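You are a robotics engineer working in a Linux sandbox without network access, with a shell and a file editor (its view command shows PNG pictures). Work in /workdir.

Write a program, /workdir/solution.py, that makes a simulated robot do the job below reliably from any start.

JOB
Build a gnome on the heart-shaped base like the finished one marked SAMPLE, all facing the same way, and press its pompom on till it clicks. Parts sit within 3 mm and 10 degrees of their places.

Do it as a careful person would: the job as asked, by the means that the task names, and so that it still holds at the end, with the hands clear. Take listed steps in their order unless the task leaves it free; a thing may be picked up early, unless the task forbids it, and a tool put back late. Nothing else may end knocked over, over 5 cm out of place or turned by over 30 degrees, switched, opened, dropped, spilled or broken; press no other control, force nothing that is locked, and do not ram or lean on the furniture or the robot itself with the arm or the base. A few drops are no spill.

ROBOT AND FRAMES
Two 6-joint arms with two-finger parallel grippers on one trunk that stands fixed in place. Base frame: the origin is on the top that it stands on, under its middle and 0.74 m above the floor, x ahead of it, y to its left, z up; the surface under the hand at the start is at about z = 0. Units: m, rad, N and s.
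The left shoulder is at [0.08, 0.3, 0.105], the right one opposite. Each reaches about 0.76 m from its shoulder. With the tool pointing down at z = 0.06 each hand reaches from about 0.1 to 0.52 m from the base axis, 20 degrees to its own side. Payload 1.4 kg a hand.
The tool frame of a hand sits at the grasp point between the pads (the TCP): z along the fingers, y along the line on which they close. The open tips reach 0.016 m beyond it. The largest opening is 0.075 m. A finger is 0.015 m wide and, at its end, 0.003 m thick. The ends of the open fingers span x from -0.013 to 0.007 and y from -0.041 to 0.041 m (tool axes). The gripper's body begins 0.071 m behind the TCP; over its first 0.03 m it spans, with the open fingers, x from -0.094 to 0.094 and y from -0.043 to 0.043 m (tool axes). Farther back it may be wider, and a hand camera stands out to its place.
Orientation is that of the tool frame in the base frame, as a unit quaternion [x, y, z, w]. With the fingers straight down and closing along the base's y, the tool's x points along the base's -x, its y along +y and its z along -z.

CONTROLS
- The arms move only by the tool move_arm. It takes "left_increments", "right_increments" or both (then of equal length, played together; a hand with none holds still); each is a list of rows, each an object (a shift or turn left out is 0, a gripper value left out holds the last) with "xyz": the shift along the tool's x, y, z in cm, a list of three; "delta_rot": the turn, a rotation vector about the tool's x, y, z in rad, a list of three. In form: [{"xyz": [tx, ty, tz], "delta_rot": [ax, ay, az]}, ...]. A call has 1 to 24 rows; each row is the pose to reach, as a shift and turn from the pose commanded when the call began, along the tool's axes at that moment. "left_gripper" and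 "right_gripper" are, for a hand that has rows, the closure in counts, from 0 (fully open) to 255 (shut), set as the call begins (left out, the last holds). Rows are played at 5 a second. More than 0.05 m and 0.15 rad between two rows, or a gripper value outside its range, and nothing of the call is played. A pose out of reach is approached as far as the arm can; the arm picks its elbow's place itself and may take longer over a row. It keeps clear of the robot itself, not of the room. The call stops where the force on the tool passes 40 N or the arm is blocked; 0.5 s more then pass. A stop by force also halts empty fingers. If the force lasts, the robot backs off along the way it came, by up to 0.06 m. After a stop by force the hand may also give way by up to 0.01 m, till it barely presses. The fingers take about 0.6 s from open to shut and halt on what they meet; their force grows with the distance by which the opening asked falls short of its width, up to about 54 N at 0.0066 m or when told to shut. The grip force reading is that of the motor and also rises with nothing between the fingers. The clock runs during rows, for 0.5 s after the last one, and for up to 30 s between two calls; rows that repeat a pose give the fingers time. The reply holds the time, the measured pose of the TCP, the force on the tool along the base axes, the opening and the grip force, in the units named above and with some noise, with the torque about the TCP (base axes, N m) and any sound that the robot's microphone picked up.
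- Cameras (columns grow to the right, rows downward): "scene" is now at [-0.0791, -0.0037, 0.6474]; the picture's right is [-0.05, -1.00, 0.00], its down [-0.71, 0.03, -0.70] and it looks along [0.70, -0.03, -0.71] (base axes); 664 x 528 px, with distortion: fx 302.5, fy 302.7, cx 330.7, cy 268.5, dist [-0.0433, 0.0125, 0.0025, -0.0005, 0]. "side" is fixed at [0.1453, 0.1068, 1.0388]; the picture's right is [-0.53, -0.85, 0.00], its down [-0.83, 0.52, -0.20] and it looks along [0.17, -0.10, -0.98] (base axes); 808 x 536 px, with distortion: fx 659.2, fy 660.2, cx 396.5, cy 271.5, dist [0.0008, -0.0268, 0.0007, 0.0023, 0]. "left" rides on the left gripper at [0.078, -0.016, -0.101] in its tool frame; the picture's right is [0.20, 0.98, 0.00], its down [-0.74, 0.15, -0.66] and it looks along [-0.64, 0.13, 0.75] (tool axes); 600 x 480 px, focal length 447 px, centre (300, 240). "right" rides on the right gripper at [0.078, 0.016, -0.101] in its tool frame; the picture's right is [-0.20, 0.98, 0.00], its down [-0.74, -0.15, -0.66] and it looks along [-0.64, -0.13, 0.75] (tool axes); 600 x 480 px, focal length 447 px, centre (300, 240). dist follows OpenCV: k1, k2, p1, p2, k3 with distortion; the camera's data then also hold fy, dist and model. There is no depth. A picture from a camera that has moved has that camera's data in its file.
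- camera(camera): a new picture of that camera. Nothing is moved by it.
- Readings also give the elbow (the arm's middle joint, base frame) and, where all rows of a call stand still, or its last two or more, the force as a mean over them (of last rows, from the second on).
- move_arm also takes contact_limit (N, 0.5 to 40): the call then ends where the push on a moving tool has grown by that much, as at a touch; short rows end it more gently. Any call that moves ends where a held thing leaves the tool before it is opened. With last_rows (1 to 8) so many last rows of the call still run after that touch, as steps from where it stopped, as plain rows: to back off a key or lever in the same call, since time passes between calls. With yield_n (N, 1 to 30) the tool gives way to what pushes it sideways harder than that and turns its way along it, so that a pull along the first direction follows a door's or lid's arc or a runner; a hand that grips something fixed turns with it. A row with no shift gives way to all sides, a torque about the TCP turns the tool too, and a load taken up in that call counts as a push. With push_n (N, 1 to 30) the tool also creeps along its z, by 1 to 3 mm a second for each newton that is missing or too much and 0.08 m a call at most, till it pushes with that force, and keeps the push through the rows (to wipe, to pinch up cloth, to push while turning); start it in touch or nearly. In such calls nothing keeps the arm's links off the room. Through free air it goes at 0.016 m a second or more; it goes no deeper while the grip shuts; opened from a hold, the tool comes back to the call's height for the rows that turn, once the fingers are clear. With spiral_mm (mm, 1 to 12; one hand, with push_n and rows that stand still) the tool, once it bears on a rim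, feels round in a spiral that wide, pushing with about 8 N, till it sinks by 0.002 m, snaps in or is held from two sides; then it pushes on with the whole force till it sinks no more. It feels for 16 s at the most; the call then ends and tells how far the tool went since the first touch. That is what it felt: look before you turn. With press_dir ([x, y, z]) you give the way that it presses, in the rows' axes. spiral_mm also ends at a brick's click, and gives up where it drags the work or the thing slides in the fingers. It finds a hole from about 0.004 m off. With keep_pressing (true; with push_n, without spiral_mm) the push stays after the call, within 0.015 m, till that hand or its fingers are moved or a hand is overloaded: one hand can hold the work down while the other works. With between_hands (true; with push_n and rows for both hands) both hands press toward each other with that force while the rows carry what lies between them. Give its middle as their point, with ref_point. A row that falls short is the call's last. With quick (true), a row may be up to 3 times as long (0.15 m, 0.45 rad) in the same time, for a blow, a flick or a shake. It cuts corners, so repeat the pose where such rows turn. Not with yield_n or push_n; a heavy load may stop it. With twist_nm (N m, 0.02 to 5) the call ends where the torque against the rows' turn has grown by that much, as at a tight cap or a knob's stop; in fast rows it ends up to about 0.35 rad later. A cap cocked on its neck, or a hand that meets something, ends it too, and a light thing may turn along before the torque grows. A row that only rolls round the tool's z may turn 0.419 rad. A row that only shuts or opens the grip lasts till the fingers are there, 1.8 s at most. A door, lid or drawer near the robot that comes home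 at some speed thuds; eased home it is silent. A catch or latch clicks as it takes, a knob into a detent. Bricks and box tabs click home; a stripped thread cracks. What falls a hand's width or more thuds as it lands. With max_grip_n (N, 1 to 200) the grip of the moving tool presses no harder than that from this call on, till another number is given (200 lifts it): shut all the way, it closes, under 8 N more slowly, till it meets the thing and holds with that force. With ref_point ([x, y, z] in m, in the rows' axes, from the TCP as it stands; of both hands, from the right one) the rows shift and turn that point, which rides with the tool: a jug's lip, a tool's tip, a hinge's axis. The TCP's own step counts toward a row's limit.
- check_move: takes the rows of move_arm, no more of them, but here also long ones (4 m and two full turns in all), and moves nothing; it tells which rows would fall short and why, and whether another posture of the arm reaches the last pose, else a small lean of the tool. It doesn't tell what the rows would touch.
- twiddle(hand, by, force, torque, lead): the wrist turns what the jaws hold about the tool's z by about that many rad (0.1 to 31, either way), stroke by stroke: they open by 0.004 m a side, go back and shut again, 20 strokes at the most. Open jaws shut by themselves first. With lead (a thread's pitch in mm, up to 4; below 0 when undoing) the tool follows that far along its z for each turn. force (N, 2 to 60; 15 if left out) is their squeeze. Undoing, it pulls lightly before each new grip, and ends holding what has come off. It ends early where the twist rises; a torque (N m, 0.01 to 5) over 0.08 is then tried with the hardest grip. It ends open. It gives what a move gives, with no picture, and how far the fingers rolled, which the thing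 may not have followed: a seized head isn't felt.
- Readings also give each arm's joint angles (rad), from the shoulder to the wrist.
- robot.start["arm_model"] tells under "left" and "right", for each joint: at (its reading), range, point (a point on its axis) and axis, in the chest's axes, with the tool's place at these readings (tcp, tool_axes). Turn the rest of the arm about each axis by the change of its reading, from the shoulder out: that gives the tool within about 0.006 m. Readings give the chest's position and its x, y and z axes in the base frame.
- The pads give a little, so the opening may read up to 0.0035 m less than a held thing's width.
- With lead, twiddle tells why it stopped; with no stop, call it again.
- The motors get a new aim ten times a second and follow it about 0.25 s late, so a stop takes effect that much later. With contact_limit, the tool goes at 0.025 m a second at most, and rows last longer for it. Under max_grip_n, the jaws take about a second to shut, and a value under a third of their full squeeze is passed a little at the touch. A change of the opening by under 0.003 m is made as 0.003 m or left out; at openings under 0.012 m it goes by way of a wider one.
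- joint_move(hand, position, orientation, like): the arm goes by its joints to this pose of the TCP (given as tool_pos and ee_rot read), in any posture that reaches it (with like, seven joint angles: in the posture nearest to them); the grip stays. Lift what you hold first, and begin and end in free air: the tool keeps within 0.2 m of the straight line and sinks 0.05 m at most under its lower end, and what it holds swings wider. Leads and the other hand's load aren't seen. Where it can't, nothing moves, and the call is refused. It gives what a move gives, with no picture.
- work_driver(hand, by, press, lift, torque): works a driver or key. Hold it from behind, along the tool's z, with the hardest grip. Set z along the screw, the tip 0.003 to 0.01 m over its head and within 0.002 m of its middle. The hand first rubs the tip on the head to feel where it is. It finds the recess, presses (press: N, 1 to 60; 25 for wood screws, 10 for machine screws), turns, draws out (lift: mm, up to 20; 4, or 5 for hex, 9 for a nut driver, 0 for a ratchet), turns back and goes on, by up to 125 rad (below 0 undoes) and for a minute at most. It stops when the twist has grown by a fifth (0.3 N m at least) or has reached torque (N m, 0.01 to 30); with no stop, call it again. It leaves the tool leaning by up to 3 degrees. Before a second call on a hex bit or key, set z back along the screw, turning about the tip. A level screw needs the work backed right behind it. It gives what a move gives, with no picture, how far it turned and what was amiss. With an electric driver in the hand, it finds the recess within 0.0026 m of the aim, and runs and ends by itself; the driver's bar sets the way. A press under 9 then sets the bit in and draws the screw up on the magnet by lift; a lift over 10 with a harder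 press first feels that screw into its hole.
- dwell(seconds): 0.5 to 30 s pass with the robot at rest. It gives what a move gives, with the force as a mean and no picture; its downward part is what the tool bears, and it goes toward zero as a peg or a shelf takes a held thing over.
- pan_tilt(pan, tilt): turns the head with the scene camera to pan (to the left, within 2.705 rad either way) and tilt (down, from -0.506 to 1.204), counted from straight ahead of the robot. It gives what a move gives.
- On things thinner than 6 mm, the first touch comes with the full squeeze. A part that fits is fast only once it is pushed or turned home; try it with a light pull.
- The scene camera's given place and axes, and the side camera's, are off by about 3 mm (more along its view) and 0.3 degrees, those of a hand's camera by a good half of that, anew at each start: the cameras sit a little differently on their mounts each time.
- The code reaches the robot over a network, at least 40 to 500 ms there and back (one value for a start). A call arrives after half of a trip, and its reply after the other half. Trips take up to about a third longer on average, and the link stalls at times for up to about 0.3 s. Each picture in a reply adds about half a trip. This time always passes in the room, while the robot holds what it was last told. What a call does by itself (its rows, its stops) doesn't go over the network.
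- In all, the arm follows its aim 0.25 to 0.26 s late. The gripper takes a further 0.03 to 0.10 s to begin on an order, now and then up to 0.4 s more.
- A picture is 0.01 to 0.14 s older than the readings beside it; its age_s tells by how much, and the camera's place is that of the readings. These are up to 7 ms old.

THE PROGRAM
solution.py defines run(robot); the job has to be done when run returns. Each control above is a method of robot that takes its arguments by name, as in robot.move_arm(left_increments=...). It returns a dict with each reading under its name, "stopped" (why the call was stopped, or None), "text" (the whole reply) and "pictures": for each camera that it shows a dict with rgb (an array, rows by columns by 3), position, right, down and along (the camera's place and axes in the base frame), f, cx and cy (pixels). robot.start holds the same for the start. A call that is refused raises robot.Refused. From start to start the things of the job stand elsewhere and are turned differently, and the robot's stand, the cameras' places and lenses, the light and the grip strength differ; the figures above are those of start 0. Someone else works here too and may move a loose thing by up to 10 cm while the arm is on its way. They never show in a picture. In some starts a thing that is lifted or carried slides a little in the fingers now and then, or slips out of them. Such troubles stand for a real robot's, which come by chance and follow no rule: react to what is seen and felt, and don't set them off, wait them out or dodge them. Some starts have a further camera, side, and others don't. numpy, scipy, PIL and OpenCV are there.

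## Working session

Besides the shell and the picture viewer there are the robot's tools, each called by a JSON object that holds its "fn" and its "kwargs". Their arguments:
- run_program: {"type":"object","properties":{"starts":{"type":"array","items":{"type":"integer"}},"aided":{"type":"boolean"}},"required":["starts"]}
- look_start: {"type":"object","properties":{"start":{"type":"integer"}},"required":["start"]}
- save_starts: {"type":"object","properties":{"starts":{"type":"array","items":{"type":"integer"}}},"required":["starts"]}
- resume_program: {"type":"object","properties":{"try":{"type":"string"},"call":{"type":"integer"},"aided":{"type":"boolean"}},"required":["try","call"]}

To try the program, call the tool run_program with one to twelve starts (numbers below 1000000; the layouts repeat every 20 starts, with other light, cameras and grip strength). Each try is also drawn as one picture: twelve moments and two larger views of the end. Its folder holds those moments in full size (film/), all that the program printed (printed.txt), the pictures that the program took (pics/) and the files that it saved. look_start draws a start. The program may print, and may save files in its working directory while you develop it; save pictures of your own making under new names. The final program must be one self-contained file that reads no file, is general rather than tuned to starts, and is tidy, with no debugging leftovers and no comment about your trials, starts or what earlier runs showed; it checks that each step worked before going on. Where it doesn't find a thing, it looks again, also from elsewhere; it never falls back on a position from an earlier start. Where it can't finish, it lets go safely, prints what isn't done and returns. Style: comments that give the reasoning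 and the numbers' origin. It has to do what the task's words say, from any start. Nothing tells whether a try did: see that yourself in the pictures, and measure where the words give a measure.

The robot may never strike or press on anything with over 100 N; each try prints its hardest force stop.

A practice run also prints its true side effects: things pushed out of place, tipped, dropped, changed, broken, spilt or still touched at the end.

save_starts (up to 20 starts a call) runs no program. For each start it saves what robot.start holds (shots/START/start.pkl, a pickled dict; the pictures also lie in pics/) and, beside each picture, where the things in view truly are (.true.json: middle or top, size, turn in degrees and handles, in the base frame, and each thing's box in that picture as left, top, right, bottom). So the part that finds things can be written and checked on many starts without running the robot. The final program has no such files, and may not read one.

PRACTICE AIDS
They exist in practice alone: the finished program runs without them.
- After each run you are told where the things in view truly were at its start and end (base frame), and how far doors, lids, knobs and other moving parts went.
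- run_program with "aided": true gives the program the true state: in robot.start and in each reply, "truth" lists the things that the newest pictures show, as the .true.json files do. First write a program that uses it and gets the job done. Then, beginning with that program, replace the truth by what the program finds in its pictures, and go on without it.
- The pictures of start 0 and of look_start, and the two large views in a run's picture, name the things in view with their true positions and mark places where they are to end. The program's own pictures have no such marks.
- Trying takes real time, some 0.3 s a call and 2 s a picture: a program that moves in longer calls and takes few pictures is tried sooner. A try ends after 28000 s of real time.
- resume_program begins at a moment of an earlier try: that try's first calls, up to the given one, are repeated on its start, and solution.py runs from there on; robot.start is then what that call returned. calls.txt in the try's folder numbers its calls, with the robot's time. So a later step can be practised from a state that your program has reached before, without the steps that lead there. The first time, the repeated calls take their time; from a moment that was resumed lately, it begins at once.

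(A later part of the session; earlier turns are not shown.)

```bash
cd /workdir && cat src/10_geometry.py src/20_kinematics.py src/30_solids.py src/40_models.py
```

```text
from collections import namedtuple
from contextlib import suppress
from copy import copy, deepcopy
from functools import cached_property, lru_cache
from itertools import product

import cv2
import numpy as np
from scipy.sparse.csgraph import dijkstra
from scipy.spatial import ConvexHull
from scipy.spatial.distance import cdist
from scipy.spatial.transform import Rotation

MM = 0.001
DEG = np.pi / 180
UP = np.array([0.0, 0.0, 1.0])


# ---------------------------------------------------------------- poses
# A pose is a 4 x 4 matrix. A twist is a shift of its origin and a turn about
# that origin, six numbers along the axes of the frame that the pose is given in.

def rot(v):
    return cv2.Rodrigues(np.array(v, float))[0]


def turn_of(R):
    return Rotation.from_matrix(R).as_rotvec()


def rot_x(a):
    c, s = np.cos(a), np.sin(a)
    return np.array([[1, 0, 0], [0, c, -s], [0, s, c]])


def rot_y(a):
    c, s = np.cos(a), np.sin(a)
    return np.array([[c, 0, s], [0, 1, 0], [-s, 0, c]])


def rot_z(a):
    c, s = np.cos(a), np.sin(a)
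    return np.array([[c, -s, 0], [s, c, 0], [0, 0, 1]])


def pose(R=np.eye(3), p=(0, 0, 0)):
    T = np.eye(4)
    T[:3, :3], T[:3, 3] = R, p
    return T


def standing(x, y, z, yaw=0.0):
    return pose(rot_z(yaw), (x, y, z))


def inv(T):
    return pose(T[:3, :3].T, -T[:3, :3].T @ T[:3, 3])


def put(T, points):
    return np.asarray(points) @ T[:3, :3].T + T[:3, 3]


def shifted(T, shift):
    return pose(T[:3, :3], T[:3, 3] + shift)


def nudged(T, twist):
    return pose(rot(twist[3:]) @ T[:3, :3], T[:3, 3] + twist[:3])


def twist_to(T, start):
    return np.r_[T[:3, 3] - start[:3, 3], turn_of(T[:3, :3] @ start[:3, :3].T)]


def carry(arm):
    """Matrix that takes a twist to a point lying `arm` from its origin."""
    M = np.eye(6)
    M[:3, 3:] = np.cross(np.eye(3), arm).T
    return M


def both(R):
    return np.kron(np.eye(2), R)


def yaw_of(T):
    return np.arctan2(T[1, 0] - T[0, 1], T[0, 0] + T[1, 1])


def tilt_of(T):
    return np.arccos(np.clip(T[2, 2], -1, 1))


def wrap(a, period=2 * np.pi):
    return (a + period / 2) % period - period / 2


def norm(v, axis=None):
    return np.linalg.norm(v, axis=axis)


def unit(v):
    return v / (norm(v) + 1e-12)


def directions(count):
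    """Unit vectors spread evenly over the sphere, along a spiral that turns by the golden angle."""
    z, a = np.linspace(1, -1, 2 * count + 1)[1::2], np.arange(count) * np.pi * (3 - np.sqrt(5))
    return np.c_[np.sqrt(1 - z * z) * np.cos(a), np.sqrt(1 - z * z) * np.sin(a), z]


def pointing(z, roll=0.0):
    """Axes whose z has a given direction."""
    return rot_z(np.arctan2(z[1], z[0])) @ rot_y(np.arccos(np.clip(z[2] / norm(z), -1, 1))) @ rot_z(roll)


def shortest_path(lengths, true_length):
    """(length, nodes) from a graph's first node to its last, or None.

    `lengths` are lower bounds. True lengths take long to find, so only those along the best path are.
    """
    known = set()
    while True:
        total, before = dijkstra(lengths, indices=0, return_predecessors=True)
        if np.isinf(total[-1]):
            return None
        path = [len(lengths) - 1]
        while path[0]:
            path.insert(0, before[path[0]])
        edge = next((edge for edge in zip(path, path[1:]) if edge not in known), None)
        if edge is None:
            return total[-1], path
        known.add(edge)
        lengths[edge] = true_length(*edge)


# ---------------------------------------------------------------- arm kinematics
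# Lengths and ranges are those of the robot's arm_model, read with the upper
# arm upright and the tool pointing down. Its third joint is a dummy and left out.

SIDE = {"left": 1, "right": -1}
OTHER = {"left": "right", "right": "left"}
JOINT_MIN = np.array([-2.583, -1.535, 0.035, -1.535, 0.035, -2.059])
JOINT_MAX = np.array([3.019, 2.059, 3.054, 1.535, 3.106, 2.059])
SHOULDER = np.array([0.02, 0, 0.105])
UPPER_ARM = 0.264
FOREARM = np.array([0.245, 0, 0.06])
WRIST_DROP = 0.074
WRIST_TO_TCP = np.array([0.044, 0, 0.1663])
TOOL_DOWN = np.diag([-1.0, 1, -1])


def arm_foot(hand):
    return np.array([0.06, 0.3 * SIDE[hand], 0])


def attitude(azimuth, pitch):
    """Tool axes with the jaws closing level, the fingers leaning out of the vertical by `pitch`."""
    return rot_z(azimuth) @ rot_y(-pitch) @ TOOL_DOWN


def linkage(hand, q):
    """Tool pose, and a point on and the direction of each joint's axis."""
    s = SIDE[hand]
    plane = rot_z(-s * q[0])
    fore = q[1] + q[2] - np.pi / 2
    link = plane @ rot_y(fore + q[3] - np.pi / 2)
    shoulder = arm_foot(hand) + plane @ SHOULDER
    elbow = shoulder + plane @ rot_y(q[1])[:, 2] * UPPER_ARM
    wrist = elbow + plane @ rot_y(fore) @ FOREARM
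    centre = wrist - link[:, 2] * WRIST_DROP
    flange = link @ rot_x(s * (q[4] - np.pi / 2))
    R = flange @ rot_z(s * q[5]) @ TOOL_DOWN
    points = np.array([arm_foot(hand), shoulder, elbow, wrist, centre, centre])
    axes = np.array([-s * UP, plane[:, 1], plane[:, 1], plane[:, 1], s * link[:, 0], s * flange[:, 2]])
    return pose(R, centre + R @ WRIST_TO_TCP), points, axes


def forward(hand, q):
    return linkage(hand, q)[0]


def jacobian(hand, q):
    T, points, axes = linkage(hand, q)
    return np.vstack([np.cross(axes, T[:3, 3] - points).T, axes.T])


def inverse(hand, T, margin=None):
    """Elbow-up joint angles; with a margin, None unless all of them keep it to their limits."""
    s = SIDE[hand]
    centre = T[:3, 3] - T[:3, :3] @ WRIST_TO_TCP - arm_foot(hand)
    azimuth = np.arctan2(centre[1], centre[0])
    M = rot_z(-azimuth) @ T[:3, :3] @ TOOL_DOWN
    pitch = np.arctan2(M[0, 2], M[2, 2])
    side, roll = -np.arcsin(np.clip(M[1, 2], -1, 1)), np.arctan2(M[1, 0], M[1, 1])
    x = np.hypot(centre[0], centre[1]) - SHOULDER[0] + WRIST_DROP * np.sin(pitch)
    z = centre[2] - SHOULDER[2] + WRIST_DROP * np.cos(pitch)
    reach, length = np.hypot(x, z), norm(FOREARM)
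    # A nearly stretched elbow turns much for a small step of the tool.
    if margin is not None and not 0.12 < reach < UPPER_ARM + length - 0.003 - 0.1 * margin:
        return None
    cosine = (UPPER_ARM ** 2 + reach ** 2 - length ** 2) / (2 * UPPER_ARM * reach)
    upper = np.arctan2(x, z) - np.arccos(np.clip(cosine, -1, 1))
    fore = (np.arctan2(x - UPPER_ARM * np.sin(upper), z - UPPER_ARM * np.cos(upper))
            - np.arctan2(FOREARM[0], FOREARM[2]))
    q = np.array([-s * azimuth, upper, fore - upper + np.pi / 2, pitch - fore + np.pi / 2,
                  s * side + np.pi / 2, s * roll])
    if margin is not None and (np.any(q < JOINT_MIN + margin) or np.any(q > JOINT_MAX - margin)):
        return None
    return q


def weight_levers(hand, q):
    """Lever of the weight that hangs beyond each joint; the links bend in proportion to it."""
    T, points, axes = linkage(hand, q)
    masses = np.array([points[2], points[3], points[4] + 0.06 * T[:3, 2]])
    levers = np.zeros(6)
    for joint, first in ((1, 0), (2, 1), (3, 2), (4, 2)):
        levers[joint] = -axes[joint] @ np.cross(masses[first:].mean(0) - points[joint], UP)
    return levers


# ---------------------------------------------------------------- shapes
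# A model is a list of convex solids and flat marks. Both can tell which of
# their edges an eye sees, and a solid also which points it hides from that eye.

class Piece:
    def moved(self, T):
        other = copy(self)
        other.a, other.b, other.points, other.middle = (put(T, p) for p in (self.a, self.b, self.points, self.middle))
        other.normals, other.planes = [n @ T[:3, :3].T for n in self.normals], self.planes @ inv(T)
        return other


class Solid(Piece):
    def __init__(self, points, drawn=True, crease=25 * DEG):
        points = np.asarray(points, float) * MM
        hull = ConvexHull(points)
        faces = hull.equations
        self.drawn = drawn
        self.planes = faces[np.unique(faces.round(5), axis=0, return_index=True)[1]]
        i, k = np.nonzero(hull.neighbors > np.arange(len(faces))[:, None])
        j = hull.neighbors[i, k]
        cosine = (faces[i, :3] * faces[j, :3]).sum(1)
        bent = cosine < 1 - 1e-7
        i, j, k = i[bent], j[bent], k[bent]
        self.a, self.b = points[hull.simplices[i, (k + 1) % 3]], points[hull.simplices[i, (k + 2) % 3]]
        self.normals = faces[i, :3], faces[j, :3]
        self.sharp = cosine[bent] < np.cos(crease)
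        self.points = points[hull.vertices]
        self.middle = (points.min(0) + points.max(0)) / 2
        self.radius = norm(points - self.middle, 1).max()

    def edges(self, eye):
        one, two = (((eye - self.a) * n).sum(1) > 0 for n in self.normals)
        seen = (one ^ two) | (one & two & self.sharp)
        return self.a[seen], self.b[seen]

    def hides(self, points, eye, grow):
        way = eye - points
        t = np.clip(((self.middle - points) * way).sum(1) / (way * way).sum(1), 0, 1)
        hidden = norm(points + t[:, None] * way - self.middle, 1) < self.radius + grow
        if hidden.any():
            height = points[hidden] @ self.planes[:, :3].T + self.planes[:, 3] - grow
            rate = way[hidden] @ self.planes[:, :3].T
            rate[abs(rate) < 1e-12] = 1e-12
            t = -height / rate
            hidden[hidden] = np.where(rate < 0, t, 0).max(1).clip(0) < np.where(rate > 0, t, 1).min(1)
        return hidden

    def distance(self, points):
        """A lower bound of each point's distance; it is exact opposite a face."""
        far = norm(points - self.middle, 1) - self.radius
        near = far < 0.08
        far[near] = np.maximum(far[near], (points[near] @ self.planes[:, :3].T + self.planes[:, 3]).max(1))
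        return far


class Mark(Piece):
    """A closed line on a face: the rim of a hole or of a plate. It shows up to a least cosine of the slant."""
    drawn, planes = True, np.zeros((0, 4))

    def __init__(self, points, facing=UP, least=0.1):
        self.points = self.a = np.asarray(points, float) * MM
        self.b, self.normals, self.least = np.roll(self.a, 1, 0), [np.array(facing, float)], least
        self.middle = (self.a.min(0) + self.a.max(0)) / 2

    def edges(self, eye):
        count = len(self.a) if unit(eye - self.middle) @ self.normals[0] > self.least else 0
        return self.a[:count], self.b[:count]

    def hides(self, points, eye, grow):
        return np.zeros(len(points), bool)


def level(outline, z):
    return np.c_[outline, np.full(len(outline), z)]


def circle(radius, middle=(0, 0), corners=36):
    a = np.arange(corners) * 2 * np.pi / corners
    return np.c_[np.cos(a), np.sin(a)] * radius + middle


def rectangle(width, depth, middle=(0, 0)):
    return np.array([[1, 1], [-1, 1], [-1, -1], [1, -1]]) * [width / 2, depth / 2] + middle


def mirrored(half):
    half = np.asarray(half, float)
    return np.vstack([half, half[half[:, 0] > 0][::-1] * [-1, 1]])


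def loft(sections, **options):
    return Solid(np.vstack([level(outline, z) for outline, z in sections]), **options)


def prism(outline, bottom, top, **options):
    return loft([(outline, bottom), (outline, top)], **options)


def lathe(profile, middle=(0, 0), **options):
    return loft([(circle(radius, middle), z) for radius, z in profile], **options)


def ball(radius, height, lowest=-88 * DEG):
    return lathe([(radius * np.cos(a), height + radius * np.sin(a))
                  for a in np.linspace(lowest, 88 * DEG, 17)], crease=90 * DEG)


# ---------------------------------------------------------------- the kit
# Millimetres, measured on close-ups of the parts. A model stands on its origin
# and faces its -y. Solids that are not drawn only hide and obstruct.

HEART = np.array([[0, 40.3], [0.5, 42.1], [4.9, 49.4], [12.3, 59.7], [22.9, 69.9], [36.2, 76.8], [50.5, 78.4],
                  [63.9, 74.0], [75.0, 64.7], [82.5, 51.6], [85.0, 36.2], [82.3, 20.4], [75.0, 5.3], [63.9, -9.1],
                  [50.4, -22.7], [36.2, -36.0], [22.9, -48.7], [12.2, -60.3], [4.6, -69.8], [0, -75.7]])
POST, POST_TOP = (-14, 20), 128.3
SLOT = (52, 32)
NOSE_HOLE = (0, -33.5)
BALL_HEIGHT = {"nose": 16.0, "pompom": 11.5}
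STRANDS = [(mirrored(half), z) for half, z in (([[20.7, -26.5], [16, -37.5], [5.9, -41.8]], 0.5),
                                               ([[22.7, -31.1], [20.3, -35.4], [6.1, -42.8]], -7.6),
                                               ([[10.2, -34.2], [9.9, -38.9], [3.9, -39.5]], -24),
                                               ([[0.3, -36.1], [0.3, -38.1]], -46.5))]


def plate(bottom):
    return [Mark(level(mirrored(HEART), bottom + 20))] + [
        prism(HEART * [side, 1], bottom, bottom + 20, drawn=False) for side in (1, -1)]


def slab(width, depth, height):
    return [Mark(level(rectangle(width, depth), height)), prism(rectangle(width, depth), 0, height, drawn=False)]


def square_hole(height):
    """The mouths of a part's hole for the post, underneath and on top."""
    return [Mark(level(rectangle(9.65, 9.65), 0), -UP, 0.3), Mark(level(rectangle(9.65, 9.65), height))]


def toe(side):
    sole = circle(1, corners=24) * [12.5, 19.45] @ rot_z(side * 10 * DEG)[:2, :2].T
    return loft([(sole * size + [side * 15.5, -27], z) for size, z in
                 [(0.8, 0), (1, 3), (0.965, 9), (0.555, 14.1), (0.05, 15.9)]], crease=90 * DEG)


def stake_half(side):
    return Solid([[side * x * 0.32, y, 77.3 + z * 0.315] for x, z in HEART for y in (-2.1, 2.1)], crease=50 * DEG)


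MODELS = {
    "base": plate(0) + [Mark(level(rectangle(12.6, 4.85, SLOT), 20)),
                        loft([(rectangle(side, side, POST), z) for side, z in
                              [(8.95, 20), (8.95, POST_TOP - 1.9), (6.95, POST_TOP)]], crease=40 * DEG)],
    "sample": slab(190, 170, 30) + plate(30) + [
        lathe([(30, 50), (30, 140), (13, 242)], POST, drawn=False),
        prism(rectangle(56, 40, (-14, -10)), 50, 148, drawn=False),
        prism(rectangle(55, 6, SLOT), 50, 137, drawn=False)],
    "beard board": slab(190, 200, 15) + [lathe([(21.9, 15), (21.9, 68.8)], (-45, 60)),
                                         prism(rectangle(9, 9, (-45, 60)), 69, 80, drawn=False)],
    "hat board": slab(190, 200, 28),
    "shoes": [lathe([(20, 0), (21, 2.5), (21, 13), (20.1, 16)], crease=50 * DEG), *square_hole(16), toe(1), toe(-1)],
    "body": [lathe([(25.3, 0), (27.5, 5), (27.9, 11), (27.4, 20), (25.7, 32), (22.2, 55)], crease=50 * DEG),
             *square_hole(55)],
    "beard": [lathe([(22.55, 0), (22.55, 12)]), *square_hole(12),
              prism(mirrored([[20.1, -5], [19.1, -29.6], [8, -42.1]]), 0.05, 8.35),
              Mark(level(circle(3.0, NOSE_HOLE, 16), 8.35)),
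              loft(STRANDS[:3], crease=np.pi), loft(STRANDS[2:], crease=np.pi)],
    "nose": [ball(9.5, BALL_HEIGHT["nose"]), lathe([(2, 0), (2.45, 0.8), (2.45, 8)], crease=50 * DEG)],
    "stake": [stake_half(1), stake_half(-1), prism(rectangle(12.1, 4), 0, 66)],
    "hat": [lathe([(22.8, 0), (23.5, 3), (23.2, 7), (22.2, 13), (6.15, 84.1)], crease=40 * DEG),
            lathe([(2.8, 84.1), (2.8, 92.9), (1.8, 93.9)], crease=90 * DEG), square_hole(0)[0]],
    "pompom": [ball(12.46, BALL_HEIGHT["pompom"], -67 * DEG), Mark(level(circle(3.0, corners=16), 0), -UP, 0.4)],
    # Stands in for a fallen part until it is known how that lies.
    "stray": [lathe([(45, 0), (45, 95)])],
}

# Some parts have the same outline after a spin. Only a hole, a peg or the O's of the stake's lettering tell.
PLAIN = {name: MODELS[name][:count] for name, count in dict(body=1, nose=1, stake=3, hat=2, pompom=1).items()}
TELLS = {name: MODELS[name][len(plain):] for name, plain in PLAIN.items()}
TELLS["stake"] = [Mark([(x, -2.1, z) for x, z in circle(4.4, (4.25, height), 16)], (0, -1, 0), 0.3)
                  for height in (73.6, 87.3)]
SPINS = {"stake": [pose(), standing(0, 0, 0, np.pi)],
         **dict.fromkeys(("body", "hat"), [standing(0, 0, 0, a * DEG) for a in range(-42, 46, 3)]),
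         **{name: [pose(pointing(z), height * MM * (UP - z)) for z in directions(900)]
            for name, height in BALL_HEIGHT.items()}}

# Where the kit keeps each part. This is only where to look first.
STOCK = {"shoes": ("beard board", (-45, -35, 15)), "body": ("beard board", (45, 50, 15)),
         "beard": ("beard board", (-45, 60, 69)), "nose": ("beard board", (45, -55, 7.2)),
         "stake": ("hat board", (-45, 75, 3)), "hat": ("hat board", (55, 55, 28)),
         "pompom": ("hat board", (-20, -42, 28))}
FIXTURES = ("beard board", "hat board", "base", "sample")

# Where each part ends, as on the sample.
SEAT = {"shoes": ("base", (*POST, 20)), "body": ("base", (*POST, 36)), "beard": ("base", (*POST, 91)),
        "nose": ("beard", (*NOSE_HOLE, 1.3)), "stake": ("base", (*SLOT, 7)), "hat": ("base", (*POST, 103)),
        "pompom": ("hat", (0, 0, 85))}
UNTHREADED = {"nose", "stake"}


def offset(millimetres):
    return pose(p=np.array(millimetres) * MM)


# ---------------------------------------------------------------- the hands
# Millimetres in the tool frame, measured with one hand's camera on the other hand.

# Sections of a finger: z, least and greatest x, and its inner and outer face beyond half the opening.
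FINGER = np.array([[15, -5.06, 5.71, 0, 2.7], [2.4, -16.66, 5.93, 0, 4.84], [-11.66, -29.16, 5.77, 0.73, 7.44],
                   [-36, -52.2, 5.83, 2.5, 17.5], [-60, -90, 7, 2.5, 28]])
FULL_OPENING = 0.0751
HAND_BODY = [prism(rectangle(115, 130, (-37, 0)), -90, -58, drawn=False),
             lathe([(32, -200), (32, -90)], (-44, 0), drawn=False)]


@lru_cache(64)
def hand_model(opening):
    def section(side, z, low, high, inner, outer):
        return [[x, side * (opening / MM / 2 + y), z] for x in (low, high) for y in (inner, outer)]

    return HAND_BODY + [Solid(section(side, *FINGER[k]) + section(side, *FINGER[k + 1]), k < 2, 100 * DEG)
                        for k in range(4) for side in (1, -1)]
```

```bash
cd /workdir && cat src/50_edges.py src/55_belief.py
```

```text
# ---------------------------------------------------------------- edges in pictures

class Picture:
    """A camera's picture without distortion, with its colour gradients."""

    def __init__(self, data):
        self.f = data["f"]
        self.centre = np.array([data["cx"], data["cy"]]) - 0.5
        self.rgb = np.ascontiguousarray(data["rgb"])
        if data.get("dist") is not None:
            lens, square = (np.array([[self.f, 0, self.centre[0]], [0, fy, self.centre[1]], [0, 0, 1]])
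                            for fy in (data["fy"], self.f))
            self.rgb = cv2.undistort(self.rgb, lens, np.array(data["dist"]), None, square)
        self.size = np.array(self.rgb.shape[1::-1])
        u, _, v = np.linalg.svd(np.c_[data["right"], data["down"], data["along"]])
        self.told = pose(u @ v, data["position"])
        self.tied = set()

    @cached_property
    def gradients(self):
        # The root brings out edges between dark things, such as shoes and fingers.
        smooth = cv2.GaussianBlur(np.sqrt(self.rgb.astype(np.float32) / 255 + 0.01), (0, 0), 0.7)
        return cv2.Sobel(smooth, -1, 1, 0, scale=1 / 8), cv2.Sobel(smooth, -1, 0, 1, scale=1 / 8)

    @cached_property
    def halved(self):
        (cx, cy), axes = (self.centre + 0.5) / 2, dict(zip(("right", "down", "along", "position"), self.told[:3].T))
        rgb = cv2.resize(self.rgb, None, fx=0.5, fy=0.5, interpolation=cv2.INTER_AREA)
        return Picture(dict(axes, rgb=rgb, f=self.f / 2, cx=cx, cy=cy))

    def project(self, eye, points):
        local = (points - eye[:3, 3]) @ eye[:3, :3]
        return local[..., :2] / np.maximum(local[..., 2:], MM) * self.f + self.centre

    def inside(self, pixels, border=4):
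        return np.all((pixels > border) & (pixels < self.size - 1 - border), -1)

    def slope(self, eye, points, normals):
        """Pixels that each point's image moves along its normal, per metre of each axis."""
        local = (points - eye[:3, 3]) @ eye[:3, :3]
        along = -(normals * local[:, :2]).sum(1) / local[:, 2]
        return np.c_[normals, along] * (self.f / local[:, 2:]) @ eye[:3, :3].T

    @cached_property
    def nearness(self):
        """For 12 directions, a map that falls from 1 with the distance to an edge facing that way."""
        gx, gy = self.gradients
        xx, yy, xy = (gx * gx).sum(2), (gy * gy).sum(2), (gx * gy).sum(2)
        angle, strength = 0.5 * np.arctan2(2 * xy, xx - yy), np.sqrt(np.hypot(xx - yy, 2 * xy))
        y, x = np.indices(angle.shape, np.float32)
        ridge = strength > 0.012
        for sign in (1, -1):
            ridge &= strength >= cv2.remap(strength, x + sign * np.cos(angle), y + sign * np.sin(angle), cv2.INTER_LINEAR)
        others = [np.uint8(~ridge | (abs(np.cos(angle - k * np.pi / 12)) < 0.955)) for k in range(12)]
        return [np.exp(-cv2.distanceTransform(other, cv2.DIST_L2, 3).clip(0, 60) / 2.5) for other in others]

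    def slide(self, pixels, normals, reach):
        """Mean nearness of an outline to edges, for every shift up to `reach` pixels."""
        facing = np.round(np.arctan2(normals[:, 1], normals[:, 0]) * 12 / np.pi).astype(int) % 12
        # Beyond the border the outline gets what it would get by chance.
        padded = {k: np.pad(self.nearness[k], reach, constant_values=0.2) for k in set(facing)}
        width = 2 * reach + 1
        total = np.zeros((width, width), np.float32)
        for (u, v), k in zip(np.round(pixels).astype(int), facing):
            total += padded[k][v:v + width, u:u + width]
        return total / len(pixels)

    def probe(self, pixels, normals, spread):
        """Offset along each normal to the likeliest edge within `spread` pixels, and trust in it (0 to 1)."""
        reach = np.ceil(2.5 * spread + 1)
        steps = np.arange(-reach, reach + 0.1, 0.5)
        tangents = normals @ [[0, -1], [1, 0]]
        gx = gy = 0
        for aside in (-1.5, 0, 1.5):
            grid = np.float32((pixels + aside * tangents)[:, None] + steps[:, None] * normals[:, None])
            gx = gx + cv2.remap(self.gradients[0], grid, None, cv2.INTER_LINEAR) / 3
            gy = gy + cv2.remap(self.gradients[1], grid, None, cv2.INTER_LINEAR) / 3
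        across, along = (norm(gx * d[:, 0, None, None] + gy * d[:, 1, None, None], 2) for d in (normals, tangents))
        before, peak, after = across[:, :-2], across[:, 1:-1], across[:, 2:]
        is_edge = (peak > before) & (peak >= after) & (along[:, 1:-1] < 0.5 * peak)
        offset = is_edge * (steps[1:-1] + 0.25 * (after - before) / np.maximum(2 * peak - before - after, 1e-9))
        # 0.015 a pixel is some three times the gradient of the cameras' grain.
        trust = (is_edge * peak ** 2 / (peak ** 2 + 0.015 ** 2) * np.sqrt(peak / (across.max(1)[:, None] + 1e-9))
                 * np.exp(-0.5 * (offset / spread) ** 2))
        best = np.arange(len(pixels)), trust.argmax(1)
        return offset[best], trust[best]


def hidden(points, eye, screens):
    """Which points the screens, each (model, pose, margin), hide from the eye."""
    covered = np.zeros(len(points), bool)
    for model, T, margin in screens:
        back = inv(T)
        local, local_eye = put(back, points), put(back, eye[:3, 3])
        for piece in model:
            covered |= piece.hides(local, local_eye, margin)
    return covered


def outline(picture, eye, model, T, screens=(), spacing=3.0):
    """Points on the visible edges of a model: in the room, in the picture, and their outward normals there."""
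    local_eye = put(inv(T), eye[:3, 3])
    found = [np.zeros((0, 10))]
    for index, piece in enumerate(model):
        a, b = piece.edges(local_eye) if piece.drawn else ((), ())
        if len(a):
            lengths = norm(picture.project(eye, put(T, a)) - picture.project(eye, put(T, b)), 1).clip(0, 1500)
            ends = np.cumsum(lengths)
            marks = np.arange(spacing / 2, ends[-1], spacing)
            k = np.searchsorted(ends, marks)
            way = (b - a)[k]
            found.append(np.c_[a[k] + way * ((ends[k] - marks) / lengths[k])[:, None], way / norm(way, 1)[:, None],
                               np.tile(piece.middle, (len(k), 1)), np.full(len(k), index)])
    found = np.vstack(found)
    points = put(T, found[:, :3])
    found = found[picture.inside(picture.project(eye, points)) & ((points - eye[:3, 3]) @ eye[:3, 2] > 0.02)]
    covered = hidden(put(T, found[:, :3]), eye, screens)
    # Seams between solids are no edges; marks lie on a solid and are lifted clear of it for this test.
    lifts = np.array([piece.normals[0] if isinstance(piece, Mark) else np.zeros(3) for piece in model])
    lifted = found[:, :3] + 0.3 * MM * lifts[found[:, 9].astype(int)]
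    for index, piece in enumerate(model):
        covered |= piece.hides(lifted, local_eye, 0.1 * MM) & (found[:, 9] != index)
    found = found[~covered]
    pixels, ahead, middles = (picture.project(eye, put(T, p))
                              for p in (found[:, :3], found[:, :3] + 0.1 * MM * found[:, 3:6], found[:, 6:9]))
    normals = (ahead - pixels) @ [[0, 1], [-1, 0]]
    normals /= norm(normals, 1)[:, None] + 1e-12
    normals[(normals * (pixels - middles)).sum(1) < 0] *= -1
    return put(T, found[:, :3]), pixels, normals, found[:, 9].astype(int)


class Match:
    """Fit of a model's outline to a picture, given the covariance `doubt` of its twist from T.

    It yields the twist, its quality (mean trust in the outline's points: about 0.8 where
    the thing is, 0.3 anywhere else) and what the picture alone tells, as normal equations.
    """

    def __init__(self, picture, eye, model, T, doubt, screens=(), guide=None):
        """Where the doubt is wide, `guide(doubt)` may give a first twist in place of the coarse search."""
        self.picture, self.eye, self.model, self.T, self.doubt, self.screens = picture, eye, model, T, doubt, screens
        self.twist, self.quality, self.count, self.surprise = np.zeros(6), 0.0, 0, 0.0
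        points, pixels, normals, rates = self.trace(self.twist)
        self.in_view = len(points) >= 12
        if self.in_view:
            guesses, spread = [np.zeros(6)], np.sqrt((rates @ doubt * rates).sum(1).max())
            if guide and spread > 1.5:
                guesses = [guide(doubt)]
            elif spread > 1.5:
                # A picture of half the size halves the spread, and blurs the patterns on the parts.
                halve = spread > 9 and pixels.std(0).max() > 20 and picture.size[0] > 100
                if halve:
                    guesses.append(Match(picture.halved, eye, model, T, doubt, screens).twist)
                if not halve or spread < 30:
                    guesses += self.guesses(points, normals, rates)
            self.twist = max((self.refine(guess, (3.5, 2.5, 1.7)) for guess in guesses), key=lambda fit: fit[0])[1]
            self.twist = self.refine(self.twist, (1.4, 1.1, 1.0))[1]

    def trace(self, twist):
        T = nudged(self.T, twist)
        size = max(norm(piece.points - piece.middle, 1).max() for piece in self.model)
        spacing = np.clip(size * self.picture.f / norm(T[:3, 3] - self.eye[:3, 3]) / 20, 1.5, 5)
        points, pixels, normals, _ = outline(self.picture, self.eye, self.model, T, self.screens, spacing)
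        slope = self.picture.slope(self.eye, points, normals)
        return points, pixels, normals, np.c_[slope, np.cross(points - T[:3, 3], slope)]

    def guesses(self, points, normals, rates):
        """The few best twists of a coarse search: slides across the picture, at several turns and distances."""
        picture, eye, middle = self.picture, self.eye, points.mean(0)
        slope = picture.slope(eye, np.array([middle, middle]), np.eye(2))
        drift = np.c_[slope, np.cross(middle - self.T[:3, 3], slope)]
        scatter = drift @ self.doubt @ drift.T + 0.5 * np.eye(2)
        weight = np.linalg.inv(scatter)
        follow = self.doubt @ drift.T @ weight
        variances, ways = np.linalg.eigh(self.doubt - follow @ drift @ self.doubt)
        root = ways * np.sqrt(variances.clip(0))
        _, sizes, modes = np.linalg.svd(rates @ root / np.sqrt(len(rates)), full_matrices=False)
        # Steps of 2.5 pixels along the two modes that deform the outline most, out to 2.5 sigma.
        steps = [np.arange(-n, n + 1) * 2.5 / max(n, 1) for n in np.minimum(sizes[:2], (7, 2)).astype(int)]
        reach = int(min(3 * np.sqrt(scatter.diagonal().max()) + 2, 110))
        shifts = np.indices((2 * reach + 1,) * 2)[::-1].reshape(2, -1).T - reach
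        penalty = (shifts @ weight * shifts).sum(1)
        found = []
        for amounts in product(*steps):
            twist = root @ modes[:2].T @ amounts
            pixels = picture.project(eye, put(nudged(self.T, twist) @ inv(self.T), points))
            inside = picture.inside(pixels)
            if inside.sum() >= 8:
                score = picture.slide(pixels[inside], normals[inside], reach).ravel()
                score = score - 0.008 * (penalty + np.dot(amounts, amounts))
                found.append((score.max(), twist + follow @ shifts[score.argmax()]))
        return [twist for _, twist in sorted(found, key=lambda guess: -guess[0])[:3]]

    def solve(self, doubt):
        """The likeliest twist under a given doubt, and its squared size in sigmas."""
        pull = np.linalg.solve(np.eye(6) + self.information @ doubt, self.evidence)
        return doubt @ pull, pull @ doubt @ pull

    def refine(self, twist, spreads):
        for spread in spreads:
            points, pixels, normals, rates = self.trace(twist)
            self.count = len(points)
            if self.count < 12:
                self.quality = 0.0
                return -np.inf, twist
            offsets, trust = self.picture.probe(pixels, normals, spread)
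            self.quality = trust.mean()
            weights = trust / max(1, 0.7 * spread) ** 2
            offsets = offsets + rates @ twist
            # Blur and shading move all edges outward or inward alike, by some 0.3 pixels: that is left free.
            common, total = weights @ rates, weights.sum() + 1 / 0.3 ** 2
            self.information = rates.T @ (rates * weights[:, None]) - np.outer(common, common) / total
            self.evidence = rates.T @ (weights * offsets) - common * (weights @ offsets) / total
            twist, self.surprise = self.solve(self.doubt)
        return self.quality - 0.004 * self.surprise, twist


# ---------------------------------------------------------------- belief

def sigmas(shift, turn):
    """Six standard deviations of a twist from millimetres and degrees, one or three of each."""
    return np.r_[np.broadcast_to(shift, 3) * MM, np.broadcast_to(turn, 3) * DEG]


def read_joints(reply, hand):
    """The joints read in steps of 1.5 mrad. The tool's pose, told to 0.1 mm and 2 mrad, refines them."""
    q = np.delete(reply[hand + "_joint angles"], 2)
    told = pose(Rotation.from_quat(reply[hand + "_ee_rot"]).as_matrix(), reply[hand + "_tool_pos"])
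    scale = 0.0005 / sigmas(0.07, 0.035)
    J = scale[:, None] * jacobian(hand, q)
    return q + np.linalg.solve(J.T @ J + np.eye(6), J.T @ (scale * twist_to(told, forward(hand, q))))


class Belief:
    """One Kalman filter over the errors of both arms, the cameras' mounts and the poses of all things.

    The readings are millimetres and degrees off, while the fits have play of under a millimetre.
    Every picture ties its camera to what it shows, so that the filter learns the arms as they work.
    Cameras and things are frames that hang on a parent: the room (None), a hand or another thing.
    """

    # What the model of an arm leaves unexplained; it changes gradually with the posture.
    WOBBLE = sigmas((0.35, 0.35, 0.5), 0.09)
    JOLT = sigmas(2, 0.5)

    def __init__(self, start):
        self.P, self.slot, self.terms, self.parent, self.local = np.zeros((0, 0)), {}, {}, {}, {}
        self.q, self.opening, self.slack, self.views = {}, {}, {}, {}
        # The left wall, and postures that an arm has failed to reach.
        self.wall, self.barred = NEAREST_WALL, []
        # Parts that have been out of their upright stand, and the evidence on each spin of those in doubt.
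        self.fallen, self.spins = set(), {}
        for hand in SIDE:
            # Six offsets of the joints, the sag of the four loaded ones, and the backlash of the first.
            self.add_terms(hand, np.r_[np.array([1.5, 1.5, 1.5, 2, 2, 4]) * DEG, [0.07] * 4, 0.07 * DEG])
            self.terms[hand][10] = 0.14 * DEG
            self.add_terms(hand + " foot", sigmas((4, 4, 1.5), (0.6, 0.7, 0.01)))
            self.add_terms(hand + " wobble", self.WOBBLE)
            self.q[hand], self.slack[hand] = read_joints(start, hand), 0.0
            self.opening[hand] = start[hand + "_gripper_width"]
            mount = inv(forward(hand, self.q[hand])) @ Picture(start["pictures"][hand]).told
            self.place(hand + " camera", hand, mount, sigmas(2, 0.2))
            self.place(hand + " fingers", hand, pose(), sigmas(0.05, 0.02))

    def reserve(self, name, sigma):
        if name not in self.slot:
            self.slot[name] = slice(len(self.P), len(self.P) + len(sigma))
            self.P = np.pad(self.P, (0, len(sigma)))
        own = self.slot[name]
        self.P[own, :] = self.P[:, own] = 0
        self.P[own, own] = np.diag(sigma ** 2)

    def add_terms(self, name, sigma):
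        self.reserve(name, sigma)
        self.terms[name] = np.zeros(len(sigma))

    def place(self, name, parent, local, sigma):
        self.reserve(name, sigma)
        self.parent[name], self.local[name] = parent, local

    def remove(self, name):
        self.local.pop(name, None)
        self.spins.pop(name, None)
        self.parent[name] = None

    def suspect(self, name):
        """Doubt a part's spin. To begin with, those that leave it as upright as it now seems are a little likelier."""
        self.spins[name] = np.array([3 * spin[2, 2] for spin in SPINS[name]])

    def respin(self, name, spin):
        del self.spins[name]
        self.local[name] = self.local[name] @ spin
        self.loosen(name, sigmas(1, 4))

    def loosen(self, name, sigma):
        """Allow that a frame has moved by this much, along its parent's axes."""
        self.P[self.slot[name], self.slot[name]] += np.diag(sigma ** 2)

    def fade(self, name, kept, sigma):
        """Keep a share of what is known about errors that change by chance."""
        self.P[self.slot[name], :] *= kept
        self.P[:, self.slot[name]] *= kept
        self.terms[name] *= kept
        self.loosen(name, sigma * np.sqrt(1 - kept ** 2))

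    def family(self, name):
        """A frame and all things that hang on it."""
        return [name] + [kin for child in self.things() if self.parent[child] == name for kin in self.family(child)]

    def supposing(self, poses={}, postures={}, parent=None):
        """A belief for planning, with things put elsewhere, in the room or in a hand, or arms in other postures."""
        other = copy(self)
        other.local, other.q = {**self.local, **poses}, {**self.q, **postures}
        other.parent = {**self.parent, **dict.fromkeys(poses, parent)}
        return other

    def things(self):
        return [name for name in MODELS if name in self.local]

    def held(self, hand):
        return next((name for name in self.things() if self.parent[name] == hand), None)

    def width(self, hand):
        """Of what a hand grips: the pads give 1.2 mm."""
        return self.opening[hand] + 0.0012

    def root(self, name):
        """The hand that carries a frame, or None."""
        return name if name is None or name in SIDE else self.root(self.parent[name])

    def moved(self, hand, postures):
        """Take an arm's way to a new reading."""
        way = np.diff(np.vstack([self.q[hand], postures]), axis=0)
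        # The first link trails its motor by the gear's backlash, which some 4 mrad take up.
        for step in way[:, 0]:
            self.slack[hand] = np.clip(self.slack[hand] - step / 0.002, -1, 1)
        length = norm(way, 1).sum()
        self.fade(hand + " wobble", np.exp(-length / 0.8) * (1 - min(0.15, length / 0.04)), self.WOBBLE)
        self.q[hand] = postures[-1]

    def joint_rates(self, hand, q):
        return np.c_[np.eye(6), np.diag(weight_levers(hand, q))[:, 1:5], self.slack[hand] * np.eye(6)[0]]

    def foot_rates(self, hand, q):
        return carry(forward(hand, q)[:3, 3] - arm_foot(hand))

    def stray(self, hand, q):
        return self.foot_rates(hand, q) @ self.terms[hand + " foot"] + self.terms[hand + " wobble"]

    def tool_at(self, hand, q):
        """Where the tool truly is when the joints read q."""
        return nudged(forward(hand, q + self.joint_rates(hand, q) @ self.terms[hand]), self.stray(hand, q))

    def joints_for(self, hand, T, margin=None):
        """What the joints read when the tool truly is at T."""
        q = inverse(hand, T)
        for _ in range(2):
            true = inverse(hand, nudged(T, -self.stray(hand, q)), margin)
            if true is None:
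                return None
            q = true - self.joint_rates(hand, q) @ self.terms[hand]
        within = margin is None or (np.all(q > JOINT_MIN + margin) and np.all(q < JOINT_MAX - margin))
        return q if within else None

    def pose(self, name):
        if name is None:
            return pose()
        if name in SIDE:
            return self.tool_at(name, self.q[name])
        return self.pose(self.parent[name]) @ self.local[name]

    def joint_effects(self, hand, name):
        """The twist of a hand, or of what it holds, for a turn of each joint."""
        true = self.q[hand] + self.joint_rates(hand, self.q[hand]) @ self.terms[hand]
        return carry(self.pose(name)[:3, 3] - self.pose(hand)[:3, 3]) @ jacobian(hand, true)

    def rates(self, name):
        """How a frame's twist in the room depends on the errors."""
        J = np.zeros((6, len(self.P)))
        if name in SIDE:
            J[:, self.slot[name]] = jacobian(name, self.q[name]) @ self.joint_rates(name, self.q[name])
            J[:, self.slot[name + " foot"]] = self.foot_rates(name, self.q[name])
            J[:, self.slot[name + " wobble"]] = np.eye(6)
        elif name is not None:
            R = self.pose(self.parent[name])[:3, :3]
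            J = carry(R @ self.local[name][:3, 3]) @ self.rates(self.parent[name])
            J[:, self.slot[name]] += both(R)
        return J

    def rates_from(self, name, other):
        """The same for a frame's twist as another frame sees it, still along the room's axes."""
        return self.rates(name) - carry(self.pose(name)[:3, 3] - self.pose(other)[:3, 3]) @ self.rates(other)

    def doubt(self, name, other):
        H = self.rates_from(name, other)
        return H @ self.P @ H.T

    def sight(self, name, camera, T, sigma):
        """Put a thing where a camera shows it: it shares that camera's errors, besides its own `sigma`."""
        self.place(name, camera, inv(self.pose(camera)) @ T, np.zeros(6))
        self.hang(name, None)
        # It stands on something level, so an error of the camera moves it along the line of sight instead.
        ray = T[:3, 3] - self.pose(camera)[:3, 3]
        change = np.eye(len(self.P))
        change[self.slot[name], self.slot[name]] = np.diag([1, 1, 1, 0, 0, 1.0])
        change[self.slot[name], self.slot[name].start + 2] -= np.r_[ray / ray[2], 0, 0, 0]
        self.P = change @ self.P @ change.T
        self.loosen(name, sigma)

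    def stand(self, name, height, sigma):
        """Let a thing in the room come to stand upright on something level, give or take `sigma`."""
        T, own = self.pose(name), self.slot[name]
        self.local[name] = standing(T[0, 3], T[1, 3], height, yaw_of(T))
        known = slice(own.start + 2, own.start + 5)
        self.P[known, :] = self.P[:, known] = 0
        self.loosen(name, sigma)

    def hang(self, name, parent):
        """Give a frame another parent without moving it."""
        change = np.eye(len(self.P))
        change[self.slot[name]] = both(self.pose(parent)[:3, :3].T) @ self.rates_from(name, parent)
        self.P = change @ self.P @ change.T
        self.parent[name], self.local[name] = parent, inv(self.pose(parent)) @ self.pose(name)

    def view_bias(self, name, camera, points, f):
        """Name and rates of the error that a thing's fit has in one view, from flaws of its model and the light.

        It stays while the view does, so that looking twice tells what has changed but makes nothing surer.
        """
        key, T, eye = f"{name} from {camera}", self.pose(name), self.pose(camera)
        middle, view = points.mean(0), put(inv(T), eye[:3, 3])
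        ray = middle - eye[:3, 3]
        if key not in self.terms:
            self.add_terms(key, np.ones(6))
        self.fade(key, np.exp(-norm(view - self.views.get(key, view)) / (0.3 * norm(ray))), np.ones(6))
        self.views[key] = view
        # Edges are some 0.3 pixels off. That tells little on place and roll, more on distance and lean.
        error = np.hypot(0.3 * norm(ray) / f, 0.08 * MM)
        angle = error / np.sqrt(points.var(0).sum())
        right = unit(np.cross(eye[:3, 1], ray))
        axes = np.c_[right, np.cross(unit(ray), right), unit(ray)]
        sizes = np.diag([error, error, 1.3 * angle * norm(ray), 2.5 * angle, 2.5 * angle, angle])
        return key, carry(T[:3, 3] - middle) @ both(axes) @ sizes

    def absorb(self, H, match, noise):
        PH = self.P @ H.T
        gain = PH @ np.linalg.inv(np.eye(6) + match.information @ (H @ PH + noise))
        step = gain @ match.evidence
        self.P -= gain @ match.information @ PH.T
        self.P = (self.P + self.P.T) / 2
        for key in self.terms:
            self.terms[key] += step[self.slot[key]]
        for key in self.local:
            self.local[key] = nudged(self.local[key], step[self.slot[key]])

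    def model(self, name):
        if name in MODELS:
            return (PLAIN if name in self.spins else MODELS)[name]
        return hand_model(round(self.opening[name.split()[0]], 4))

    def screens(self, *but):
        """All that may hide something. An edge close beside a finger is left out too, lest it be mistaken."""
        return ([(self.model(name), self.pose(name), 0.2 * MM) for name in self.things() if name not in but]
                + [(self.model(name), self.pose(name), 1.2 * MM)
                   for name in ("left fingers", "right fingers") if name not in but])

    def see(self, picture, camera, name, moved_by=None):
        """Fit a frame's model to a picture and learn from it. Gives the merit of the fit: 0 if there is none.

        If it does not fit where it should be, it may have moved by the standard deviations `moved_by`.
        """
        eye, model, screens, family = self.pose(camera), self.model(name), self.screens(name), self.family(name)
        points = outline(picture, eye, model, self.pose(name), screens)[0]
        if len(points) < 8:
            return 0
        key, bias = self.view_bias(name, camera, points, picture.f)
        H = self.rates_from(name, camera)
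        H[:, self.slot[key]] = bias
        noise = 0.4 ** 2 * bias @ bias.T
        T, doubt, share = nudged(self.pose(name), bias @ self.terms[key]), H @ self.P @ H.T + noise, 0

        def guide(doubt):
            # A bare outline is easily mistaken; together with all that stands on the thing it is not.
            whole = [piece.moved(inv(self.pose(name)) @ self.pose(kin)) for kin in family for piece in MODELS[kin]]
            return Match(picture, eye, whole, T, doubt, self.screens(*family)).twist

        def fit(doubt):
            return Match(picture, eye, model, T, doubt, screens, guide if family[1:] else None)

        match = fit(doubt)
        if match.in_view and moved_by is not None and (match.quality < 0.62 or match.surprise > 14):
            # The thing may have moved, or an arm between it and the camera, unless this picture has just placed that.
            arms = ({self.root(name)} ^ {self.root(camera)}) - picture.tied - {None}
            loose = {name: moved_by, **{hand + " wobble": self.JOLT for hand in arms}}
            extra = sum(H[:, self.slot[key]] * sigma ** 2 @ H[:, self.slot[key]].T for key, sigma in loose.items())
            wider = fit(doubt + extra)
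            if wider.quality > max(0.5, match.quality + (0.1 if match.surprise < 14 else -0.02)) and wider.surprise < 20:
                # No more is given up of what is known than the picture calls for.
                share = next((s for s in (0, 0.04, 0.08, 0.16, 0.3, 0.6) if wider.solve(doubt + s ** 2 * extra)[1] < 8), 1)
                for key, sigma in loose.items():
                    self.loosen(key, share * sigma)
                match = wider
        if match.quality < 0.45 or match.surprise > 30:
            return 0
        self.absorb(H, match, noise)
        picture.tied |= {self.root(name)} ^ {self.root(camera)}
        return (match.quality - 0.3) * (1 - 0.3 * share) / 0.5

    def see_all(self, picture, camera, leeways, wanted):
        """Learn from all things near a camera, and give those that fit.

        What is fitted first corrects the camera, and so narrows the search for the rest.
        If they then fit badly, the first may have been mistaken, and another is tried as the first.
        """
        eye, trials = self.pose(camera), []
        shown = {name: len(outline(picture, eye, self.model(name), self.pose(name), self.screens(name), 6)[0])
                 for name in leeways if norm(self.pose(name)[:3, 3] - eye[:3, 3]) < 0.45}
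        weights = {name: np.sqrt(count) * (2 if name in wanted else 1)
                   for name, count in shown.items() if count > (3 if name in wanted else 15)}
        order = sorted(weights, key=lambda name: -weights[name])
        for first in order[:3]:
            trial, picture.tied = deepcopy(self), set()
            merits = {name: trial.see(picture, camera, name, leeways[name]) for name in sorted(order, key=first.__ne__)}
            score = sum(weights[name] * merits[name] for name in order) / sum(weights.values())
            trials.append((score - 0.03 * len(trials), trial, {name for name in order if merits[name]}))
            if score > 0.75:
                break
        _, trial, seen = max(trials, key=lambda trial: trial[0], default=(0, self, set()))
        self.__dict__ = trial.__dict__
        return seen
```

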